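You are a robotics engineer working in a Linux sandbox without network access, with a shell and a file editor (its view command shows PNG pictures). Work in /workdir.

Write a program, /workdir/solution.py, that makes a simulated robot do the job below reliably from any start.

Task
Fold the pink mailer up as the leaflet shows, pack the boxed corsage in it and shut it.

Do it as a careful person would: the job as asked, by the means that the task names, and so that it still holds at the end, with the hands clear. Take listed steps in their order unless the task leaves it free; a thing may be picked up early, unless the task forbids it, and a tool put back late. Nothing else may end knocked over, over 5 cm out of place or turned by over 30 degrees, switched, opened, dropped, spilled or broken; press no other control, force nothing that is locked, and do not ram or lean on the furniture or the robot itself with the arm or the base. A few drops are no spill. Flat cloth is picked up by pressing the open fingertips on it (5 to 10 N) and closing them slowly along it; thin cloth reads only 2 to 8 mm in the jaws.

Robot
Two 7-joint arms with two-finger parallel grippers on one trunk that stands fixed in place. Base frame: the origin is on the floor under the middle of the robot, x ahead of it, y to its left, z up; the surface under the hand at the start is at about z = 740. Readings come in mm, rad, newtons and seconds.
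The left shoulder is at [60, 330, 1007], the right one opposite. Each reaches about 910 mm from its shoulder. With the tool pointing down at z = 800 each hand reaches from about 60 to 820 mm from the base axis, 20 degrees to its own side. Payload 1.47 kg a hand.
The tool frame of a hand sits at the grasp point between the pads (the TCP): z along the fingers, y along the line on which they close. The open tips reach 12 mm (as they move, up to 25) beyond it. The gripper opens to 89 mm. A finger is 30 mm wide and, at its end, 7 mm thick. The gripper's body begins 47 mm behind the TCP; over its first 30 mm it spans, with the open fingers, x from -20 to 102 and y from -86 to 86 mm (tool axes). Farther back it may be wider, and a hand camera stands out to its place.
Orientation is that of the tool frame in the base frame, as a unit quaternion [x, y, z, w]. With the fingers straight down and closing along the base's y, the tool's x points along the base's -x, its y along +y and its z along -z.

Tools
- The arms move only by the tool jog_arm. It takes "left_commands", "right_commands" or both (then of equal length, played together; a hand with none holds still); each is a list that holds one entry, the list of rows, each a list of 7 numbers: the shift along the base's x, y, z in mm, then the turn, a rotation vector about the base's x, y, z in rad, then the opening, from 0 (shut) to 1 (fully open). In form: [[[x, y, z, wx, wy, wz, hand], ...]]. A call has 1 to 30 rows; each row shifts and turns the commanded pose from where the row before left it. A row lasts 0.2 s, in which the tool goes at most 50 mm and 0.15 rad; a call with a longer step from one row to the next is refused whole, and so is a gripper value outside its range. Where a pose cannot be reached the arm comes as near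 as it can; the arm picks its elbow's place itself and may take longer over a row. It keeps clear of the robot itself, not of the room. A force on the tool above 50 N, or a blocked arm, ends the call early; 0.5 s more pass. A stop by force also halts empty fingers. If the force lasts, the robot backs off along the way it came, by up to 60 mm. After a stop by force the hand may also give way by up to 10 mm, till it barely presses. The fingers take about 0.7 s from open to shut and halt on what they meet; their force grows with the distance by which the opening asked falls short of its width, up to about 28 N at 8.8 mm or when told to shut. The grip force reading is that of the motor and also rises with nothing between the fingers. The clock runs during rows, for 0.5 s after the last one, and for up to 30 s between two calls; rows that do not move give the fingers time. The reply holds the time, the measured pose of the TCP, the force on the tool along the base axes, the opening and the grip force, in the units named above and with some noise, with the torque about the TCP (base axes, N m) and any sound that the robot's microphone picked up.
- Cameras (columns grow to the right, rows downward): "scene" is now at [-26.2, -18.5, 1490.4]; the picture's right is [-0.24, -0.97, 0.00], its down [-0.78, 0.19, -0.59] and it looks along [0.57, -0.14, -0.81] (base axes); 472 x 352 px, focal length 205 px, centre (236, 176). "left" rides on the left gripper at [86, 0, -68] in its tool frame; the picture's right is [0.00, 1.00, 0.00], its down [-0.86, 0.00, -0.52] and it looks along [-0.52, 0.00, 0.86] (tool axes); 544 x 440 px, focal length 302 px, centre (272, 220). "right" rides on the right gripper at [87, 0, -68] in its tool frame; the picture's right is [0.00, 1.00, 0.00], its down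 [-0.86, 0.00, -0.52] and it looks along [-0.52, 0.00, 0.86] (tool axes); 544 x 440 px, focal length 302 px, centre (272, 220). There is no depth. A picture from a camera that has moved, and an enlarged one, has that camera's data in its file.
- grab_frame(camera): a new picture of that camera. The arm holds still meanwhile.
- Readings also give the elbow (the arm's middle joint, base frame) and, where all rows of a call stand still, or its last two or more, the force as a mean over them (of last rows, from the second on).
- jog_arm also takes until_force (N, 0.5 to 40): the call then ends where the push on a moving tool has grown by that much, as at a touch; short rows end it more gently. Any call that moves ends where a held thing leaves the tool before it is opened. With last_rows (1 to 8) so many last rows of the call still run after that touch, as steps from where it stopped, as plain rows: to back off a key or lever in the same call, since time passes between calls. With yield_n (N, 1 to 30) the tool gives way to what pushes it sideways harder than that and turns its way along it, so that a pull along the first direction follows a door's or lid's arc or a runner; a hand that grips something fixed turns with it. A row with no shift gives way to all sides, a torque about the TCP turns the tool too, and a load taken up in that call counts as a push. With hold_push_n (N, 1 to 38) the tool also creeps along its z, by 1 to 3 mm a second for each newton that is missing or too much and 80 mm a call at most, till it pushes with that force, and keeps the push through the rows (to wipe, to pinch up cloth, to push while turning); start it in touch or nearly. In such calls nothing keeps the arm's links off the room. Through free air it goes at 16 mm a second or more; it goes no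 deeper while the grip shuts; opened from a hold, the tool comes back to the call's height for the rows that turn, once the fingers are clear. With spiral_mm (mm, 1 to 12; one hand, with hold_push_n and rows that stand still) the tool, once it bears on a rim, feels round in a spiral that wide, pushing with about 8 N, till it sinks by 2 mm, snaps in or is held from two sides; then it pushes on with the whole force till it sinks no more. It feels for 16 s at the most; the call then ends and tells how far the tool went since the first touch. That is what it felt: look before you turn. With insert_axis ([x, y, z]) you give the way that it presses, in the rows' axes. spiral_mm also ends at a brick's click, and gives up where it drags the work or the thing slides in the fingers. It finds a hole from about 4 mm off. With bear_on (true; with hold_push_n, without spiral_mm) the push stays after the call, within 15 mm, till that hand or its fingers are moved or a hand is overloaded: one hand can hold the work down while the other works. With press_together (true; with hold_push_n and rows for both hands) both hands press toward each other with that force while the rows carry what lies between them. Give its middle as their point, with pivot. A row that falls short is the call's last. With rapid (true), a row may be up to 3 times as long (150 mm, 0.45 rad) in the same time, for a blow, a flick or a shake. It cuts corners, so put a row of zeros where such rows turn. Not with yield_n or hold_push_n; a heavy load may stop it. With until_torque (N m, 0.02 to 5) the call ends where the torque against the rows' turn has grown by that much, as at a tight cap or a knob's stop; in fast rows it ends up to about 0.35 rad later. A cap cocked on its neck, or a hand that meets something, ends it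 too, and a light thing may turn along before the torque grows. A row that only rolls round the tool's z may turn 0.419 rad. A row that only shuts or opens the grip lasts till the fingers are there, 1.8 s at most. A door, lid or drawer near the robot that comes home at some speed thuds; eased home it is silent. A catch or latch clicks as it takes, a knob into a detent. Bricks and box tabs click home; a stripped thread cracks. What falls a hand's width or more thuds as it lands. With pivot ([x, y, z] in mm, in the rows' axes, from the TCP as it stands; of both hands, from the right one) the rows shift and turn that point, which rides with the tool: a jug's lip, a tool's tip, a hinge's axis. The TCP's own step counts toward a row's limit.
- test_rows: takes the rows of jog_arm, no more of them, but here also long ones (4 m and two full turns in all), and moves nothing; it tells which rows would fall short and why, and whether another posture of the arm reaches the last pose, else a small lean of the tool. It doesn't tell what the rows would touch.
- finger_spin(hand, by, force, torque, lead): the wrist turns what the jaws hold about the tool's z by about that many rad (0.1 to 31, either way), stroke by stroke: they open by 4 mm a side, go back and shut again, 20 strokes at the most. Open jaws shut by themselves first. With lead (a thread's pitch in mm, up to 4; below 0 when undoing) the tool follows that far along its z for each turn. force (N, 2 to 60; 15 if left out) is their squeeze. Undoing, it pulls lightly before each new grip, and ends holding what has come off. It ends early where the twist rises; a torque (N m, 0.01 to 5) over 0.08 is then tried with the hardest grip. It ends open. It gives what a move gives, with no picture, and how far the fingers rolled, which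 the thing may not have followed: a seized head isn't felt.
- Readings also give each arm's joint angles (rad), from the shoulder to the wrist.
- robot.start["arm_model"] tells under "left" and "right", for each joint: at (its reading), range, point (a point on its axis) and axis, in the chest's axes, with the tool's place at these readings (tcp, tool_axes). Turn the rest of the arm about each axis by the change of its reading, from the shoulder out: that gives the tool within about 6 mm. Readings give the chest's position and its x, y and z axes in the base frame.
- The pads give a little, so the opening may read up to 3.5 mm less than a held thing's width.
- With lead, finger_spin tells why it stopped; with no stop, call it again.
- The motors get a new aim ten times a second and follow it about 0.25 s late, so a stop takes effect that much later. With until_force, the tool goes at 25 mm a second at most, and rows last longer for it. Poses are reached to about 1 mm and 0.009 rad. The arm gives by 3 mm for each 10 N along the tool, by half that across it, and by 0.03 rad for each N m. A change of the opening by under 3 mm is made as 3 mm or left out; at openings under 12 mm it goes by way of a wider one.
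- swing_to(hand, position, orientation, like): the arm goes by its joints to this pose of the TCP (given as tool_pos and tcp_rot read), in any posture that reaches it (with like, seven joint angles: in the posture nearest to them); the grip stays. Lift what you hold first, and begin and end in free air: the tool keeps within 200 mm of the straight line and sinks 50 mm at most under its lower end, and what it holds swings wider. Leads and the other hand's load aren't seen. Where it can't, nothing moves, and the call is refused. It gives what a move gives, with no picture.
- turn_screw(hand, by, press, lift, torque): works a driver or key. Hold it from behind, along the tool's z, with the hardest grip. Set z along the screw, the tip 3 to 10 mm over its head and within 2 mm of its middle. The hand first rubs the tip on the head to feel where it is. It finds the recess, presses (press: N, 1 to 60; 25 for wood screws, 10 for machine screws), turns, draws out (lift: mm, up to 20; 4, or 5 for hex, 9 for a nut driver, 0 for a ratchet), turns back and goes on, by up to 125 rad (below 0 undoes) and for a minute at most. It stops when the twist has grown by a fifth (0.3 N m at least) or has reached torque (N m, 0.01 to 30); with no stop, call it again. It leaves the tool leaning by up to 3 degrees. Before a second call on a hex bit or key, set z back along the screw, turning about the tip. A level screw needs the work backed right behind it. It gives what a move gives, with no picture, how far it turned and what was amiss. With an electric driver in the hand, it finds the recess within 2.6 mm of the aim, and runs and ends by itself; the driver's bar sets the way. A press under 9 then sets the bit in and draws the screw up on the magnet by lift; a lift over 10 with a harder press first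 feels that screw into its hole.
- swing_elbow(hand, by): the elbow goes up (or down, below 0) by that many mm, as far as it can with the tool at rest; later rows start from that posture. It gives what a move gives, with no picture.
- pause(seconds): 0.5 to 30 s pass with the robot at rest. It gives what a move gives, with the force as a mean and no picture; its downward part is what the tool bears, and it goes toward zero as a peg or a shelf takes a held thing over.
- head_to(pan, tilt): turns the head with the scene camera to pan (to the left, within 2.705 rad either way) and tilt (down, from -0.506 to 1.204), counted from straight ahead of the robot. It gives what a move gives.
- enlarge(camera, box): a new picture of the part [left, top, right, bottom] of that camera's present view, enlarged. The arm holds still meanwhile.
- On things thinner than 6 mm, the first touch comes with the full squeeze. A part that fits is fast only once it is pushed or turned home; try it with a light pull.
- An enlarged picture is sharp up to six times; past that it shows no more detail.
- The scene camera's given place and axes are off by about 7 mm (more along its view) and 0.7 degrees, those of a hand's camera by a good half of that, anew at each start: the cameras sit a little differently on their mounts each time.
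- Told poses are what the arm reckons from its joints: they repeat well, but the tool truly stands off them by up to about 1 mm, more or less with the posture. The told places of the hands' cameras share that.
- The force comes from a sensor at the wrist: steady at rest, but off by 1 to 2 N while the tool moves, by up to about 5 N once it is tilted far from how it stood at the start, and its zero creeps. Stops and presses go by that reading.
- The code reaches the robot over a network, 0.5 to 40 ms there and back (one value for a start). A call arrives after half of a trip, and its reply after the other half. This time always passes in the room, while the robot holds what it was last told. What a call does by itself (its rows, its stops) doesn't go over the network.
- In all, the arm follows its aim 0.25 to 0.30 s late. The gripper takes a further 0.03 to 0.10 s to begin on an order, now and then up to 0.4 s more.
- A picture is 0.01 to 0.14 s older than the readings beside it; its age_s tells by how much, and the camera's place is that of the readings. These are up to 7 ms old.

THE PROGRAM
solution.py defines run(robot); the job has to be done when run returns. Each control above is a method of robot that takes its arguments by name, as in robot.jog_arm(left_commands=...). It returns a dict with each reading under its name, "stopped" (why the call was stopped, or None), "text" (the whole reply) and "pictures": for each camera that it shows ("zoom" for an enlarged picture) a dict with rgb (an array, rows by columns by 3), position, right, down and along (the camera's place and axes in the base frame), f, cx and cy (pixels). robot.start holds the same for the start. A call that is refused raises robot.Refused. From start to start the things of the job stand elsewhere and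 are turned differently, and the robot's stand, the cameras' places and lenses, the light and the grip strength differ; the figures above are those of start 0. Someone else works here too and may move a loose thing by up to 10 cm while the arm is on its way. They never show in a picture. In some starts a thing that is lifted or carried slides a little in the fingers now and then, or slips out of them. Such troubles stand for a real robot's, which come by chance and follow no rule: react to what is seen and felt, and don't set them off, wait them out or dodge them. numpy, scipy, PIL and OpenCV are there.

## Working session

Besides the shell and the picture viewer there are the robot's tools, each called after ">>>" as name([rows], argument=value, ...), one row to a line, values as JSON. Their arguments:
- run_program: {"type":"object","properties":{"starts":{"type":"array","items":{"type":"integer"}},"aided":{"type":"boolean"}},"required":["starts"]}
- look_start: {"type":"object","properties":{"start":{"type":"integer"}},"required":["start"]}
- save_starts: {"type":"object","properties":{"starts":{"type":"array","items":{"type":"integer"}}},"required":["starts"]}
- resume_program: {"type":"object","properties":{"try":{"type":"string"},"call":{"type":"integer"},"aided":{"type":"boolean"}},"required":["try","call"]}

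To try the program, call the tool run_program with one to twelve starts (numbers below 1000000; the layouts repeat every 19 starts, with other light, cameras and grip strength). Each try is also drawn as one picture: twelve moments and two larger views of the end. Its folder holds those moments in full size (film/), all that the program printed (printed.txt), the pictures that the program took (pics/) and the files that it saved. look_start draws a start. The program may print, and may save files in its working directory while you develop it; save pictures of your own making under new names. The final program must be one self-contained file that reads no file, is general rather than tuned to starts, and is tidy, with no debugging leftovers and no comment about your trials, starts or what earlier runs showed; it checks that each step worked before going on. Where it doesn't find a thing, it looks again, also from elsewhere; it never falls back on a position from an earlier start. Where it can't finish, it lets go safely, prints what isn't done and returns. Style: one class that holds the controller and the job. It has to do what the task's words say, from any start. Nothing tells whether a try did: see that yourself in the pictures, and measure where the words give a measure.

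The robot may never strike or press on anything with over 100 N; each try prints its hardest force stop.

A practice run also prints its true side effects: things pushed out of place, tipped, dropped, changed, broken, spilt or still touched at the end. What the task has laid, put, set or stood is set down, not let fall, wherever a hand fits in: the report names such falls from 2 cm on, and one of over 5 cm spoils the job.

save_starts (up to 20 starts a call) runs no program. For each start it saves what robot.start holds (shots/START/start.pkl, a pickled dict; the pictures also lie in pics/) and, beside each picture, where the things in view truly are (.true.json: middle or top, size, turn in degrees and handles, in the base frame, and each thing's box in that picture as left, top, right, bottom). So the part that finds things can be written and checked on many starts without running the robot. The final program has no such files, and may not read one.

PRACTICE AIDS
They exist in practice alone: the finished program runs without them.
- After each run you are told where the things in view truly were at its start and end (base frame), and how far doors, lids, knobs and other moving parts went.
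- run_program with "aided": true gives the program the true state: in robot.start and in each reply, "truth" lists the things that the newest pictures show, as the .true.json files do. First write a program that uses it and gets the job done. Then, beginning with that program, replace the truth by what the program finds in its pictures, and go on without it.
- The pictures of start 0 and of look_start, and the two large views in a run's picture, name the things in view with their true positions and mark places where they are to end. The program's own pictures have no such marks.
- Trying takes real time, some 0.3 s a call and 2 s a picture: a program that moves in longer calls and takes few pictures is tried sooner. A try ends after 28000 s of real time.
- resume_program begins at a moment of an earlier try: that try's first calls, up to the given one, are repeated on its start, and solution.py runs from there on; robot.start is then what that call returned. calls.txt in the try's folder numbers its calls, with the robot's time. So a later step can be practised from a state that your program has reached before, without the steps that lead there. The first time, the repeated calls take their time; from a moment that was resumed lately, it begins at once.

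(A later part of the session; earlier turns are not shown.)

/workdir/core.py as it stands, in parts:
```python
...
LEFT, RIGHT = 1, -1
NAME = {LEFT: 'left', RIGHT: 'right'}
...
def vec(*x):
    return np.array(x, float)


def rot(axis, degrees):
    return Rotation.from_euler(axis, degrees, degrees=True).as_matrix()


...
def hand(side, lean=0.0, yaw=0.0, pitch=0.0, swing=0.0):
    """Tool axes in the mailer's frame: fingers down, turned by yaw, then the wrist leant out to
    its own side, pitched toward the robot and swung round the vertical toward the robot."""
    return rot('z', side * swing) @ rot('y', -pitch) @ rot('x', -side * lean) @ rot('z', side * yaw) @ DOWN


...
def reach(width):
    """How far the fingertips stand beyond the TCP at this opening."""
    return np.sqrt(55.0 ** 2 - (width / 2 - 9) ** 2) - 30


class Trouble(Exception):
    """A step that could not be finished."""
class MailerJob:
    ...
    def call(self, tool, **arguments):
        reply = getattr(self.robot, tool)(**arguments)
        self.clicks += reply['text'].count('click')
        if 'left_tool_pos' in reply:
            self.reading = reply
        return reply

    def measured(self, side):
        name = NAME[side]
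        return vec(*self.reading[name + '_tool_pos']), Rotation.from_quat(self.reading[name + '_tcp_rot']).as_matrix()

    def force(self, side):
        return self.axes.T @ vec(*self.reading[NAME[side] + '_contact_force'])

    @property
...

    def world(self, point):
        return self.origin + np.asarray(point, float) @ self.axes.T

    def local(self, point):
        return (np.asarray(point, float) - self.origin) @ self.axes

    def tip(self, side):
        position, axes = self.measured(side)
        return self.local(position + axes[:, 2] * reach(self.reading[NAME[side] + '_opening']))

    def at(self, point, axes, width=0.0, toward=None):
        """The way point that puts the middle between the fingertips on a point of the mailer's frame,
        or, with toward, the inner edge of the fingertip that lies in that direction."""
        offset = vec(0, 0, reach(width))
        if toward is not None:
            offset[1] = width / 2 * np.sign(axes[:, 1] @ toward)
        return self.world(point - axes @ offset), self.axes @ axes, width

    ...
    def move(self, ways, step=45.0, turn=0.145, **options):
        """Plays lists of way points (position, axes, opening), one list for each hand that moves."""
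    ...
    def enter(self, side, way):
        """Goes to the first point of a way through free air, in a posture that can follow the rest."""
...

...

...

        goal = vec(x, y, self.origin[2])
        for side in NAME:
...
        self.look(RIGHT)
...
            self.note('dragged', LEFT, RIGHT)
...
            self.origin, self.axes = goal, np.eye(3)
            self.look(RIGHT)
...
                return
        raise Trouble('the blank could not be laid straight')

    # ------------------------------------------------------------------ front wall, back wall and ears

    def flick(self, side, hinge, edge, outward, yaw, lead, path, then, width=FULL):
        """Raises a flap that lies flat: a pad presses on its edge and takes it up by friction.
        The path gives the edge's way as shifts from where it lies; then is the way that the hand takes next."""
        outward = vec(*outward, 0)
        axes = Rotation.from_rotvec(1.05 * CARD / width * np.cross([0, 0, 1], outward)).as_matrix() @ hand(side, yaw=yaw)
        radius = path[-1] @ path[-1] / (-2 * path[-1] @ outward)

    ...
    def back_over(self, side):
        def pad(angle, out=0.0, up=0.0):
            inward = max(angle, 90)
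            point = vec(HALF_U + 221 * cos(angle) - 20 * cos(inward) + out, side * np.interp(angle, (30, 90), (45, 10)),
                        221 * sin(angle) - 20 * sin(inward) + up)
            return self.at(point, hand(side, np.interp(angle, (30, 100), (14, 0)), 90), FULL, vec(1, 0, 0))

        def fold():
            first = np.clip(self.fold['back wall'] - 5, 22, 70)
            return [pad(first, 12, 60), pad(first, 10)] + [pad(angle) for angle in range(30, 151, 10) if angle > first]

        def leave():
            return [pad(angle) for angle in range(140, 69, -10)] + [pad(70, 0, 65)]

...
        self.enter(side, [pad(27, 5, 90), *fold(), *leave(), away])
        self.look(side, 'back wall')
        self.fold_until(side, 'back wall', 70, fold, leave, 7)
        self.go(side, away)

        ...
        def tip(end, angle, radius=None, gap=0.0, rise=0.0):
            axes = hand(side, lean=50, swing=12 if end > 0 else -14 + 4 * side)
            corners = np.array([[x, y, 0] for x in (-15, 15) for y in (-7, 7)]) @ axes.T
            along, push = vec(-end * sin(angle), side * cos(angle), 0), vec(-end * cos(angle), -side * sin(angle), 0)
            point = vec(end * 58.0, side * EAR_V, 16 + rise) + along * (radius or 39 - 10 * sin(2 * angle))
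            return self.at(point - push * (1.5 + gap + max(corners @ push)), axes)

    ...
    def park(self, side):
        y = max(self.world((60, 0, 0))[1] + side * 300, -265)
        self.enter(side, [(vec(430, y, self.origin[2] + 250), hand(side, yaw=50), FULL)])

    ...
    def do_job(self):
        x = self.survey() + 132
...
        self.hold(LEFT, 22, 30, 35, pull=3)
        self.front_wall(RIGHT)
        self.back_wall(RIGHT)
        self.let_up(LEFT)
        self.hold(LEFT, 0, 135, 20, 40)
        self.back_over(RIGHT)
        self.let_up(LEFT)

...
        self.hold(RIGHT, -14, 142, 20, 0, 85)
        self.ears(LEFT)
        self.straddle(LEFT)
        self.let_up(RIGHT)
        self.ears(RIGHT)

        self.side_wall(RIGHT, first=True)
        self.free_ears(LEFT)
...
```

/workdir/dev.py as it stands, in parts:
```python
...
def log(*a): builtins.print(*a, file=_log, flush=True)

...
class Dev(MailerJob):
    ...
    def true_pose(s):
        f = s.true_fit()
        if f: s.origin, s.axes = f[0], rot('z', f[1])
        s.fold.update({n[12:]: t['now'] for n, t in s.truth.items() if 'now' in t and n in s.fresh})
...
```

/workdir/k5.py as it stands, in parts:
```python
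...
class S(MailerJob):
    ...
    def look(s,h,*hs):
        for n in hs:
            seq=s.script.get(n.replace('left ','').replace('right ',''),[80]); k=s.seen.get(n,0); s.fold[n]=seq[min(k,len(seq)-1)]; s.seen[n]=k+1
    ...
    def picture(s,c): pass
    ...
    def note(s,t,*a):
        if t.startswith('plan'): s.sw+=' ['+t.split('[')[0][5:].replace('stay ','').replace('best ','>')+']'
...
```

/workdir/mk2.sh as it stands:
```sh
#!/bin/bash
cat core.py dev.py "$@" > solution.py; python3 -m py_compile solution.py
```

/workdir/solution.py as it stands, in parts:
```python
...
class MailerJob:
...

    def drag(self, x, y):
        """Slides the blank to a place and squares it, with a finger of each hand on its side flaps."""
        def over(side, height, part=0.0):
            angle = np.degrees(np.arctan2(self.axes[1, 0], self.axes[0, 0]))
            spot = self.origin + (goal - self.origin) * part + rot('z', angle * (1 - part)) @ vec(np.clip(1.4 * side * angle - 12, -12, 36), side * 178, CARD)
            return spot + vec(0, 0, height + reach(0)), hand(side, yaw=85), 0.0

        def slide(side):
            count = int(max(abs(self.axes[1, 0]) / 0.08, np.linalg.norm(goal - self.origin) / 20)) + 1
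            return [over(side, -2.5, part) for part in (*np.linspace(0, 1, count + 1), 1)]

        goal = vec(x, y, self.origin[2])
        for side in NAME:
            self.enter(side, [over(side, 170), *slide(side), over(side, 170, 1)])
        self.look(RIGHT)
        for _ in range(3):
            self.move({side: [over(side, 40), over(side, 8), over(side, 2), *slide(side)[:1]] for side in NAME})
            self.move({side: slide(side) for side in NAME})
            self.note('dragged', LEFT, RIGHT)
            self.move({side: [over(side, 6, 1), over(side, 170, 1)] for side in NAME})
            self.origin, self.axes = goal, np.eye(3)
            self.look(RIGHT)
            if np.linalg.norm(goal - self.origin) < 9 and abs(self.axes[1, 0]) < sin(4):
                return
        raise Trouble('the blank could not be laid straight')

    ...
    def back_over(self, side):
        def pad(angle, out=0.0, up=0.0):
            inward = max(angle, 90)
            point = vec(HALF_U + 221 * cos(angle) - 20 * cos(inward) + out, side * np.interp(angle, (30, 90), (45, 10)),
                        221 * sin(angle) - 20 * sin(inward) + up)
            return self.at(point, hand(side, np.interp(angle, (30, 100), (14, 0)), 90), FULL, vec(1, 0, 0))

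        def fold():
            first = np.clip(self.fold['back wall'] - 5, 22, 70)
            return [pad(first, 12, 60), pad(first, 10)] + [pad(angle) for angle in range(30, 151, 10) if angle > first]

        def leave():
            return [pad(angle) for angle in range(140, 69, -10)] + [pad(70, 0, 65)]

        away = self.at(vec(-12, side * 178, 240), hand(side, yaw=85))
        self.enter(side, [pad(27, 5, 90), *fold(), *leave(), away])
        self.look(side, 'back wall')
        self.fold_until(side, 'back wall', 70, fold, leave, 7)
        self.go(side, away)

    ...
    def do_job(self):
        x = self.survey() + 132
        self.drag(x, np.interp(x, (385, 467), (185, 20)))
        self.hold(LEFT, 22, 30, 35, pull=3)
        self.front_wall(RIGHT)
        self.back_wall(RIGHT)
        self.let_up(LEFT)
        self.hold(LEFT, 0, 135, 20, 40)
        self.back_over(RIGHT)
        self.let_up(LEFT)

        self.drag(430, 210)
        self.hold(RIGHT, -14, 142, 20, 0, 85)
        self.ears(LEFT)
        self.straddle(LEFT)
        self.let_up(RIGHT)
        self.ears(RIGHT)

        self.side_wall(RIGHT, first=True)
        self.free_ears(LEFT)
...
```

```bash
cd /workdir; cat > l.sh <<'E'
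#!/bin/bash
# l.sh run-number [tail lines]: short logs of all starts of a run
for d in runs/$1_*; do echo "== $d"; grep -v "\] plan [lr]" $d/log.txt | tail -${2:-6} | cut -c1-190; done
E
chmod +x l.sh; ./l.sh 077 7
```

```text
== runs/077_start0
[32 36s] dragged l[-137.9  203.9    0.9] F[-0.  -0.1 -0.1] w0 r[ 81.3 -80.2   2.8] F[-1.4 -2.6  6.1] w0  | d[-2.4 40.4] 10.0 
[37 42s] dragged l[-105.6  184.1    0.8] F[ 0.2 -0.2 -0.1] w0 r[  48.6 -138.7    2.7] F[-2.1 -2.4  6.4] w0  | d[ 1.5 19.6] 6.1 
[42 47s] dragged l[-89.1 175.3   0.9] F[ 0.1 -0.3 -0.1] w0 r[  21.7 -164.4    2.7] F[-2.2 -2.1  6.8] w0  | d[-2.1  8.9] 4.3 
TROUBLE the blank could not be laid straight
[45 48s] end l[-74.7 171.5 172.8] F[ 0.   0.  -0.1] w0 r[  10.3 -174.6  173.3] F[-0.5  0.2 -0.3] w0  | d[0. 0.] 0.0 
real 87
== runs/077_start17
[31 36s] dragged l[-91.6  95.5   2.8] F[1.8 1.5 5.3] w0 r[  25.6 -240.8    2.9] F[-1.   1.8  5.3] w0  | d[ -9.8 -31.6] 6.1 
[36 41s] dragged l[-66.6 136.3   2.9] F[2.1 1.9 5.6] w0 r[   4.6 -212.6    3. ] F[-0.1  1.4  5.1] w0  | d[ -8.3 -19.5] 3.5 
[41 46s] dragged l[-47.5 159.5   2.7] F[1.6 2.2 7.5] w0 r[  -4.1 -193.2    2.9] F[0.3 2.1 3.8] w0  | d[-6.4 -9.7] 1.9 
TROUBLE the blank could not be laid straight
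[44 48s] end l[-36.6 169.8 173.2] F[-0.   0.2 -0.1] w0 r[  -3.1 -185.3  174.2] F[-0.   0.1  0.1] w0  | d[0. 0.] 0.0 
real 84
== runs/077_start18
[31 38s] dragged l[105.7 131.    2.8] F[-3.3  2.6 10.1] w0 r[-154.3 -116.3    0.8] F[-0.1 -0.2  0. ] w0  | d[ 16.8 -23.2] -15.0 
[36 44s] dragged l[ 31.8 178.7   2.9] F[-3.   2.5  9.8] w0 r[-140.4 -134.2    1. ] F[ 0.1  0.2 -0.1] w0  | d[3.  1.8] -2.5 
[41 50s] dragged l[ 18.3 179.1   2.8] F[-2.2  1.3  7.5] w0 r[-137.  -142.3    1.5] F[ 0.  -0.2  0.3] w0  | d[-3.   1.6] -1.0 
TROUBLE the blank could not be laid straight
[44 52s] end l[ 18.5 177.2 172.6] F[-0.  -0.1 -0.1] w0 r[-130.9 -146.2  173.2] F[-0.2 -0.2 -0.5] w0  | d[0. 0.] 0.0 
real 95
== runs/077_start7
[99 130s] back wall done bw=79 fw=82 lid=7 tf=2 | d[0. 0.] 0.0 
STOP 110 stopped in row 5 (right hand): the force on the tool passed its limit at 50 N (the readings are from after the stop); th
    left elbow [   8.9  589.1 1145.1] q [ 67. -62. -88. 160. -78.  65. -50.]
    right elbow [ 202.9 -279.8 1263. ] q [  5.  22.  43. 133. -29.  33. -24.]
TROUBLE stop
[110 146s] end l[ 28.7 188.2   3.1] F[-0.4  0.4  0.1] w0 r[  24.8 -168.2    3. ] F[-0.  -0.2  0.3] w0 bw=74 | d[25.8  8. ] -2.2 
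real 235
```

```bash
cd /workdir && python3 - <<'E'
s=open('core.py').read()
a=s.index("    def drag(self, x, y):"); b=s.index("    # ------------------------------------------------------------------ front wall, back wall and ears")
s=s[:a]+'''    def drag(self, x, y, u, v):
        """Slides the blank to a place and squares it, held lightly by its edges at (u, v) between the two hands."""
        def beside(side, gap, height, part=0.0):
            turn = rot('z', self.heading * (1 - part))
            spot = self.origin + (goal - self.origin) * part + turn @ vec(u, side * (v + 15 + gap), height + reach(0))
            return spot, turn @ hand(side, yaw=90), 0.0

        def slide(side, gap):
            count = int(max(abs(self.heading) / 4, np.linalg.norm(goal - self.origin) / 14)) + 1
            return [beside(side, gap, 0.7, part) for part in (0, 0, *np.linspace(0, 1, count + 1), 1)]

        goal = vec(x, y, self.origin[2])
        for side in NAME:
            self.enter(side, [beside(side, 8, 170), *slide(side, 0), beside(side, 8, 170, 1)])
        self.look(RIGHT)
        for _ in range(4):
            self.move({side: [beside(side, 6, 30), beside(side, 6, 6), beside(side, 5, 0.7)] for side in NAME})
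            self.note('beside', LEFT, RIGHT)
            self.move({side: [beside(side, -4, 0.7)] for side in NAME}, step=0.8, until_force=1.5)
            gap = (self.tip(LEFT)[1] - self.tip(RIGHT)[1]) / 2 - v - 15
            self.note(f'touched {gap:.1f}', LEFT, RIGHT)
            self.move({side: slide(side, min(gap, 1.5) - 1.3) for side in NAME})
            self.note('dragged', LEFT, RIGHT)
            self.move({side: [beside(side, 5, 0.7, 1), beside(side, 6, 8, 1), beside(side, 8, 170, 1)] for side in NAME})
            self.origin, self.axes = goal, np.eye(3)
            self.look(RIGHT)
            self.note(f'drag miss {self.origin - goal} {self.heading:.1f}')
            if np.linalg.norm(goal - self.origin) < 8 and abs(self.heading) < 3:
                return
        raise Trouble('the blank could not be laid straight')

'''+s[b:]
s=s.replace('''    def world(self, point):''','''    @property
    def heading(self):
        return np.degrees(np.arctan2(self.axes[1, 0], self.axes[0, 0]))

    def world(self, point):''')
s=s.replace("self.drag(x, np.interp(x, (385, 467), (185, 20)))","self.drag(x, np.interp(x, (385, 467), (185, 20)), 80, 143)")
s=s.replace("self.drag(430, 210)","self.drag(430, 210, 0, 216.5)")
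s=s.replace("away = self.at(vec(-12, side * 178, 240), hand(side, yaw=85))","away = self.at(vec(0, side * 200, 240), hand(side, yaw=90))")
open('core.py','w').write(s)
E
python3 k5.py 'range(19)' | sed 's/wingR:S//' | tr '\n' '|'; echo; grep -v "\] plan" runs/077_start7/log.txt | cut -c1-170 | tail -22
cat > t4.py <<'E'
START=0
def main(j):
    j.call('head_to', pan=0.22, tilt=1.0); j.sc = j.picture('scene'); j.true_pose(); j.park(LEFT); j.park(RIGHT)
    j.drag(430,100,80,143); j.drag(480,210,0,216.5)
E
./mk2.sh t4.py
```

```text
0 |1 |2 |3 |4 |5 |6 parkR:W |7 |8 |9 |10 |11 |12 |13  packR:L|14 |15 |16 parkR:W |17 |18 |
[32 37s] dragged l[ -1.7 223.9   2.8] F[ 0.  -3.7  8.7] w0 r[ -22.4 -130.4    3.3] F[ 0.1 -1.9  5.8] w0  | d[ 2.4 25.2] -1.4 
[37 41s] dragged l[-10.9 197.9   2.7] F[-0.4 -2.5  9.4] w0 r[ -20.1 -156.7    3.1] F[ 0.7 -3.   6.4] w0  | d[-1.3 14.3] -0.6 
[46 51s] hold l[21.8 29.8  3.8] F[-3.9  7.1 36.8] w0  | d[0. 0.] 0.0 
[53 60s] flicked -0.4 r[-35.2 -35.2  50.3] F[-0.1  0.2 -0.1] w89 fw=17 | d[ 1.8 -0.4] 0.8 
[57 65s] front wall over r[ 23.1 -54.6  40.8] F[-5.3 -1.6  8.1] w89 l[22.  29.3  3.7] F[ 0.6  3.6 35.6] w0 fw=138 lfe=-5 rfe=-5 | d[ 0.4 -0.4] 0.4 
[61 76s] front wall done fw=82 | d[0. 0.] 0.0 
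[68 84s] flicked -0.6 r[121.8 -94.7 105.8] F[-0.4  0.1  0. ] w89 bw=4 fw=82 | d[-0.6  0. ] -0.2 
[74 92s] flicked -0.5 r[124.8 -96.3 107. ] F[ 4.4 -2.7  2. ] w89 bw=33 fw=82 lid=14 rlw=3 | d[-0.4 -0.2] -0.4 
[78 96s] back wall over r[  54.9 -103.9  128.8] F[ 0.9  0.4 -0.2] w89 l[21.8 29.5  3.8] F[-0.   3.5 35.8] w0 bw=67 fw=82 lid=11 rlw=3 | d[0. 0.] -0.0 
[82 100s] back wall done bw=30 fw=82 | d[0. 0.] -0.0 
[90 114s] hold l[ -0.4 135.5   5.1] F[-0.8 -2.  19.2] w0 bw=30 fw=82 | d[0. 0.] 0.0 
[95 120s] back wall over r[-160.8  -10.5  101.1] F[0.8 0.1 1. ] w89 l[ -0.3 135.7   5.1] F[-0.9 -2.1 19.5] w0 bw=136 fw=82 lbe=-2 lid=19 tf=3 | d[ 0.1 -0.2] 0.1 
[99 130s] back wall done bw=79 fw=82 lid=7 tf=2 | d[0. 0.] 0.0 
STOP 110 stopped in row 5 (right hand): the force on the tool passed its limit at 50 N (the readings are from after the stop); th
    left elbow [   8.9  589.1 1145.1] q [ 67. -62. -88. 160. -78.  65. -50.]
    right elbow [ 202.9 -279.8 1263. ] q [  5.  22.  43. 133. -29.  33. -24.]
TROUBLE stop
[110 146s] end l[ 28.7 188.2   3.1] F[-0.4  0.4  0.1] w0 r[  24.8 -168.2    3. ] F[-0.  -0.2  0.3] w0 bw=74 | d[25.8  8. ] -2.2 
real 235
```

>>> run_program(starts=[0,11], aided=true)

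```text
start 0: the program ran to its end; ended at 36 s after 28 calls; force stops 0; side effects: none; picture: runs/078_start0/film.png
truly, at the start (base frame, mm): pink mailer middle [456.0, -21.0, 741.0], turned -121.0 degrees; boxed corsage middle [683.0, -283.0, 757.0], turned 43.0 degrees; pink mailer inside top [460.0, -23.0, 743.0], turned -121.0 degrees; pink mailer left front ear middle [442.0, 121.0, 741.0], turned to -0.0 degrees (shut 90.0, open 0.0); pink mailer left outer wall middle [519.0, 85.0, 741.0], turned to -0.0 degrees (shut 90.0, open 0.0); pink mailer left wall top middle [536.0, 113.0, 741.0], turned to 0.0 degrees (shut 90.0, open 0.0); pink mailer left inner wall middle [552.0, 141.0, 741.0], turned to 0.0 degrees (shut 90.0, open 0.0); pink mailer front wall middle [382.0, 22.0, 741.0], turned to 0.0 degrees (shut 90.0, open 0.0); pink mailer right inner wall middle [361.0, -183.0, 741.0], turned to 0.0 degrees (shut 90.0, open 0.0); pink mailer right wall top middle [377.0, -155.0, 741.0], turned to 0.0 degrees (shut 90.0, open 0.0); pink mailer left back ear middle [588.0, 35.0, 741.0], turned to 0.0 degrees (shut 90.0, open 0.0); pink mailer right back ear middle [471.0, -163.0, 741.0], turned to 0.0 degrees (shut 90.0, open 0.0); pink mailer right outer wall middle [394.0, -127.0, 741.0], turned to -0.0 degrees (shut 90.0, open 0.0); pink mailer right lid wing middle [551.0, -198.0, 741.0], turned to 0.0 degrees (shut 90.0, open 0.0); pink mailer back wall middle [530.0, -65.0, 741.0], turned to -0.0 degrees (shut 90.0, open 0.0); pink mailer right front ear middle [325.0, -77.0, 741.0], turned to -0.0 degrees (shut 90.0, open 0.0)
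truly, at the end (base frame, mm): pink mailer middle [477.0, 209.0, 741.0], turned -90.0 degrees; boxed corsage middle [683.0, -283.0, 757.0], turned 43.0 degrees; pink mailer inside top [481.0, 210.0, 743.0], turned -90.0 degrees; pink mailer right inner wall middle [478.0, 21.0, 742.0], turned to 0.0 degrees (shut 90.0, open 0.0); pink mailer left inner wall middle [476.0, 398.0, 742.0], turned to 0.0 degrees (shut 90.0, open 0.0); pink mailer right wall top middle [477.0, 54.0, 742.0], turned to -0.0 degrees (shut 90.0, open 0.0); pink mailer left wall top middle [476.0, 365.0, 742.0], turned to -0.0 degrees (shut 90.0, open 0.0); pink mailer right outer wall middle [477.0, 86.0, 742.0], turned to 0.0 degrees (shut 90.0, open 0.0); pink mailer left outer wall middle [476.0, 332.0, 742.0], turned to 0.0 degrees (shut 90.0, open 0.0); pink mailer right back ear middle [562.0, 95.0, 742.0], turned to 0.3 degrees (shut 90.0, open 0.0); pink mailer left back ear middle [561.0, 325.0, 742.0], turned to 0.7 degrees (shut 90.0, open 0.0); pink mailer right front ear middle [393.0, 94.0, 742.0], turned to 0.1 degrees (shut 90.0, open 0.0); pink mailer left front ear middle [392.0, 324.0, 742.0], turned to 0.1 degrees (shut 90.0, open 0.0); pink mailer left lid wing middle [648.0, 314.0, 742.0], turned to 0.0 degrees (shut 90.0, open 0.0); pink mailer right lid wing middle [648.0, 107.0, 742.0], turned to 0.0 degrees (shut 90.0, open 0.0); pink mailer back wall middle [563.0, 210.0, 741.0], turned to -0.0 degrees (shut 90.0, open 0.0)
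truly, parts that move: pink mailer left front ear turns from 90 (shut) to 0 (open) degrees: -0 at the start, -0 to 0.1 on the way, 0.1 at the end; pink mailer left outer wall turns from 90 (shut) to 0 (open) degrees: -0 at the start, -0 to 0.1 on the way, 0 at the end; pink mailer left wall top turns from 90 (shut) to 0 (open) degrees: 0 at the start, 0 to 0 on the way, -0 at the end; pink mailer left inner wall turns from 90 (shut) to 0 (open) degrees: 0 at the start, 0 to 0 on the way, 0 at the end; pink mailer front wall turns from 90 (shut) to 0 (open) degrees: 0 at the start, 0 to 0 on the way, 0 at the end; pink mailer right inner wall turns from 90 (shut) to 0 (open) degrees: 0 at the start, 0 to 0 on the way, 0 at the end; pink mailer right wall top turns from 90 (shut) to 0 (open) degrees: 0 at the start, 0 to 0 on the way, -0 at the end; pink mailer left back ear turns from 90 (shut) to 0 (open) degrees: 0 at the start, 0 to 0.7 on the way, 0.7 at the end

start 11: the program ran to its end; ended at 18 s after 16 calls; force stops 1, the hardest at 50 N; side effects: mailer right back ear is still touched; picture: runs/078_start11/film.png
truly, at the start (base frame, mm): pink mailer middle [393.0, 168.0, 741.0], turned -52.0 degrees; boxed corsage middle [565.0, -144.0, 757.0], turned 178.0 degrees; pink mailer inside top [396.0, 170.0, 743.0], turned -52.0 degrees; pink mailer right inner wall middle [509.0, 20.0, 741.0], turned to 0.0 degrees (shut 90.0, open 0.0); pink mailer right wall top middle [489.0, 45.0, 741.0], turned to 0.0 degrees (shut 90.0, open 0.0); pink mailer right front ear middle [397.0, 25.0, 741.0], turned to -0.0 degrees (shut 90.0, open 0.0); pink mailer right outer wall middle [469.0, 71.0, 741.0], turned to -0.0 degrees (shut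 90.0, open 0.0); pink mailer left back ear middle [388.0, 311.0, 741.0], turned to 0.0 degrees (shut 90.0, open 0.0); pink mailer left outer wall middle [317.0, 265.0, 741.0], turned to -0.0 degrees (shut 90.0, open 0.0); pink mailer back wall middle [460.0, 221.0, 741.0], turned to -0.0 degrees (shut 90.0, open 0.0); mailer leaflet middle [809.0, 23.0, 873.0], turned -109.0 degrees; pink mailer left wall top middle [296.0, 290.0, 741.0], turned to 0.0 degrees (shut 90.0, open 0.0); pink mailer left inner wall middle [276.0, 316.0, 741.0], turned to 0.0 degrees (shut 90.0, open 0.0); pink mailer left lid wing middle [463.0, 355.0, 741.0], turned to 0.0 degrees (shut 90.0, open 0.0); pink mailer left front ear middle [255.0, 206.0, 741.0], turned to -0.0 degrees (shut 90.0, open 0.0); pink mailer lid middle [527.0, 273.0, 741.0], turned to -0.0 degrees (shut 90.0, open 0.0)
truly, at the end (base frame, mm): pink mailer middle [408.0, 142.0, 742.0], turned -62.0 degrees; boxed corsage middle [565.0, -144.0, 757.0], turned 178.0 degrees; pink mailer inside top [412.0, 144.0, 743.0], turned -62.0 degrees; pink mailer left back ear middle [429.0, 283.0, 742.0], turned to 0.0 degrees (shut 90.0, open 0.0); pink mailer right back ear middle [537.0, 81.0, 742.0], turned to 0.0 degrees (shut 90.0, open 0.0); pink mailer right wall top middle [481.0, 5.0, 742.0], turned to 0.0 degrees (shut 90.0, open 0.0); pink mailer right inner wall middle [496.0, -24.0, 742.0], turned to 0.0 degrees (shut 90.0, open 0.0); pink mailer right outer wall middle [466.0, 34.0, 742.0], turned to -0.0 degrees (shut 90.0, open 0.0); pink mailer left wall top middle [335.0, 280.0, 742.0], turned to 0.0 degrees (shut 90.0, open 0.0); pink mailer left inner wall middle [320.0, 308.0, 742.0], turned to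 0.0 degrees (shut 90.0, open 0.0); pink mailer left outer wall middle [350.0, 251.0, 742.0], turned to 0.0 degrees (shut 90.0, open 0.0); pink mailer left lid wing middle [511.0, 314.0, 742.0], turned to 0.0 degrees (shut 90.0, open 0.0); pink mailer right lid wing middle [608.0, 131.0, 742.0], turned to 0.0 degrees (shut 90.0, open 0.0); pink mailer back wall middle [484.0, 183.0, 742.0], turned to -0.0 degrees (shut 90.0, open 0.0); pink mailer right front ear middle [387.0, 1.0, 742.0], turned to 0.0 degrees (shut 90.0, open 0.0); pink mailer left front ear middle [279.0, 204.0, 742.0], turned to 0.0 degrees (shut 90.0, open 0.0)
truly, parts that move: pink mailer right inner wall turns from 90 (shut) to 0 (open) degrees: 0 at the start, 0 to 0 on the way, 0 at the end; pink mailer right wall top turns from 90 (shut) to 0 (open) degrees: 0 at the start, 0 to 0 on the way, 0 at the end; pink mailer right front ear turns from 90 (shut) to 0 (open) degrees: -0 at the start, -0 to -0 on the way, 0 at the end; pink mailer right outer wall turns from 90 (shut) to 0 (open) degrees: -0 at the start, -0 to -0 on the way, -0 at the end; pink mailer left back ear turns from 90 (shut) to 0 (open) degrees: 0 at the start, 0 to 0 on the way, 0 at the end; pink mailer left outer wall turns from 90 (shut) to 0 (open) degrees: -0 at the start, -0 to -0 on the way, 0 at the end; pink mailer back wall turns from 90 (shut) to 0 (open) degrees: -0 at the start, -0 to -0 on the way, -0 at the end; pink mailer left wall top turns from 90 (shut) to 0 (open) degrees: 0 at the start, 0 to 0 on the way, 0 at the end
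```

```bash
cd /workdir && ./l.sh 078 14
```

```text
== runs/078_start0
[12 15s] beside l[ 79.1 162.8   0.3] F[ 0.1 -0.2  0.1] w0 r[  79.8 -162.7    0.4] F[-0.1  0.1  0.5] w0  | d[0. 0.] 0.0 
[13 18s] touched -1.8 l[ 79.2 156.3   0.9] F[-0.   0.8 -0.2] w0 r[  80.2 -156.     0.5] F[ 0.  -0.8  0. ] w0  | d[-0.3 -0.5] 0.2 
[14 21s] dragged l[-96.8 264.8   0.2] F[-2.3  2.5  0.4] w0 r[64.  -2.5  0.9] F[ 1.7 -3.3  0. ] w0  | d[-83.1  91.9] 30.1 
[17 23s] drag miss [1.4 0.7 0. ] -0.9  | d[0. 0.] 0.0 
[23 28s] beside l[ -0.1 236.1   0.7] F[-0.1  0.1 -0.1] w0 r[  -0.5 -236.     0.7] F[-0.   0.3  0.6] w0  | d[ 0. -0.] 0.1 
[24 31s] touched -1.4 l[  0.1 230.2   1.1] F[0.3 0.4 0.1] w0 r[  -0.1 -230.1    0.8] F[ 0.  -0.5 -0.1] w0  | d[ 0.3 -0.7] 0.0 
[25 34s] dragged l[ 42.4 339.9   0.3] F[-0.2  2.8  0. ] w0 r[  50.4 -119.8    0.9] F[-1.3 -4.5  2.9] w0  | d[ 43.4 109.4] 1.3 
[28 36s] drag miss [-3.4 -0.6  0. ] 0.4  | d[0. 0.] -0.0 
real 87
== runs/078_start11
[11 14s] beside l[ 79.4 162.2   0.3] F[0.3 0.3 1.6] w0 r[  79.7 -163.2    1.6] F[0.1 0.  0. ] w0  | d[0. 0.] -0.0 
[12 16s] touched 3.7 l[ 78.9 161.5   0.5] F[-0.2  0.1  0.1] w0 r[  80.1 -161.9    1.6] F[ 0.1  0.1 -0.1] w0  | d[0. 0.] -0.0 
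STOP 13 stopped in row 8 (left hand): the force on the tool passed its limit at 50 N (the readings are from after the stop); the
    left elbow [ 130.1  320.  1296. ] q [ 24.   4. -22. 153.   3.  24. -67.]
    right elbow [ 265.  -219.9 1192. ] q [ 25.  42.  15.  93. -14.  47. -69.]
TROUBLE stop
[13 18s] end l[109.3 110.4   0.7] F[-3.   0.9  6.3] w0 r[  37.4 -198.1    1.6] F[ 0.1 -0.2  0.1] w0  | d[ -3.8 -29.7] -10.2 
real 32
```

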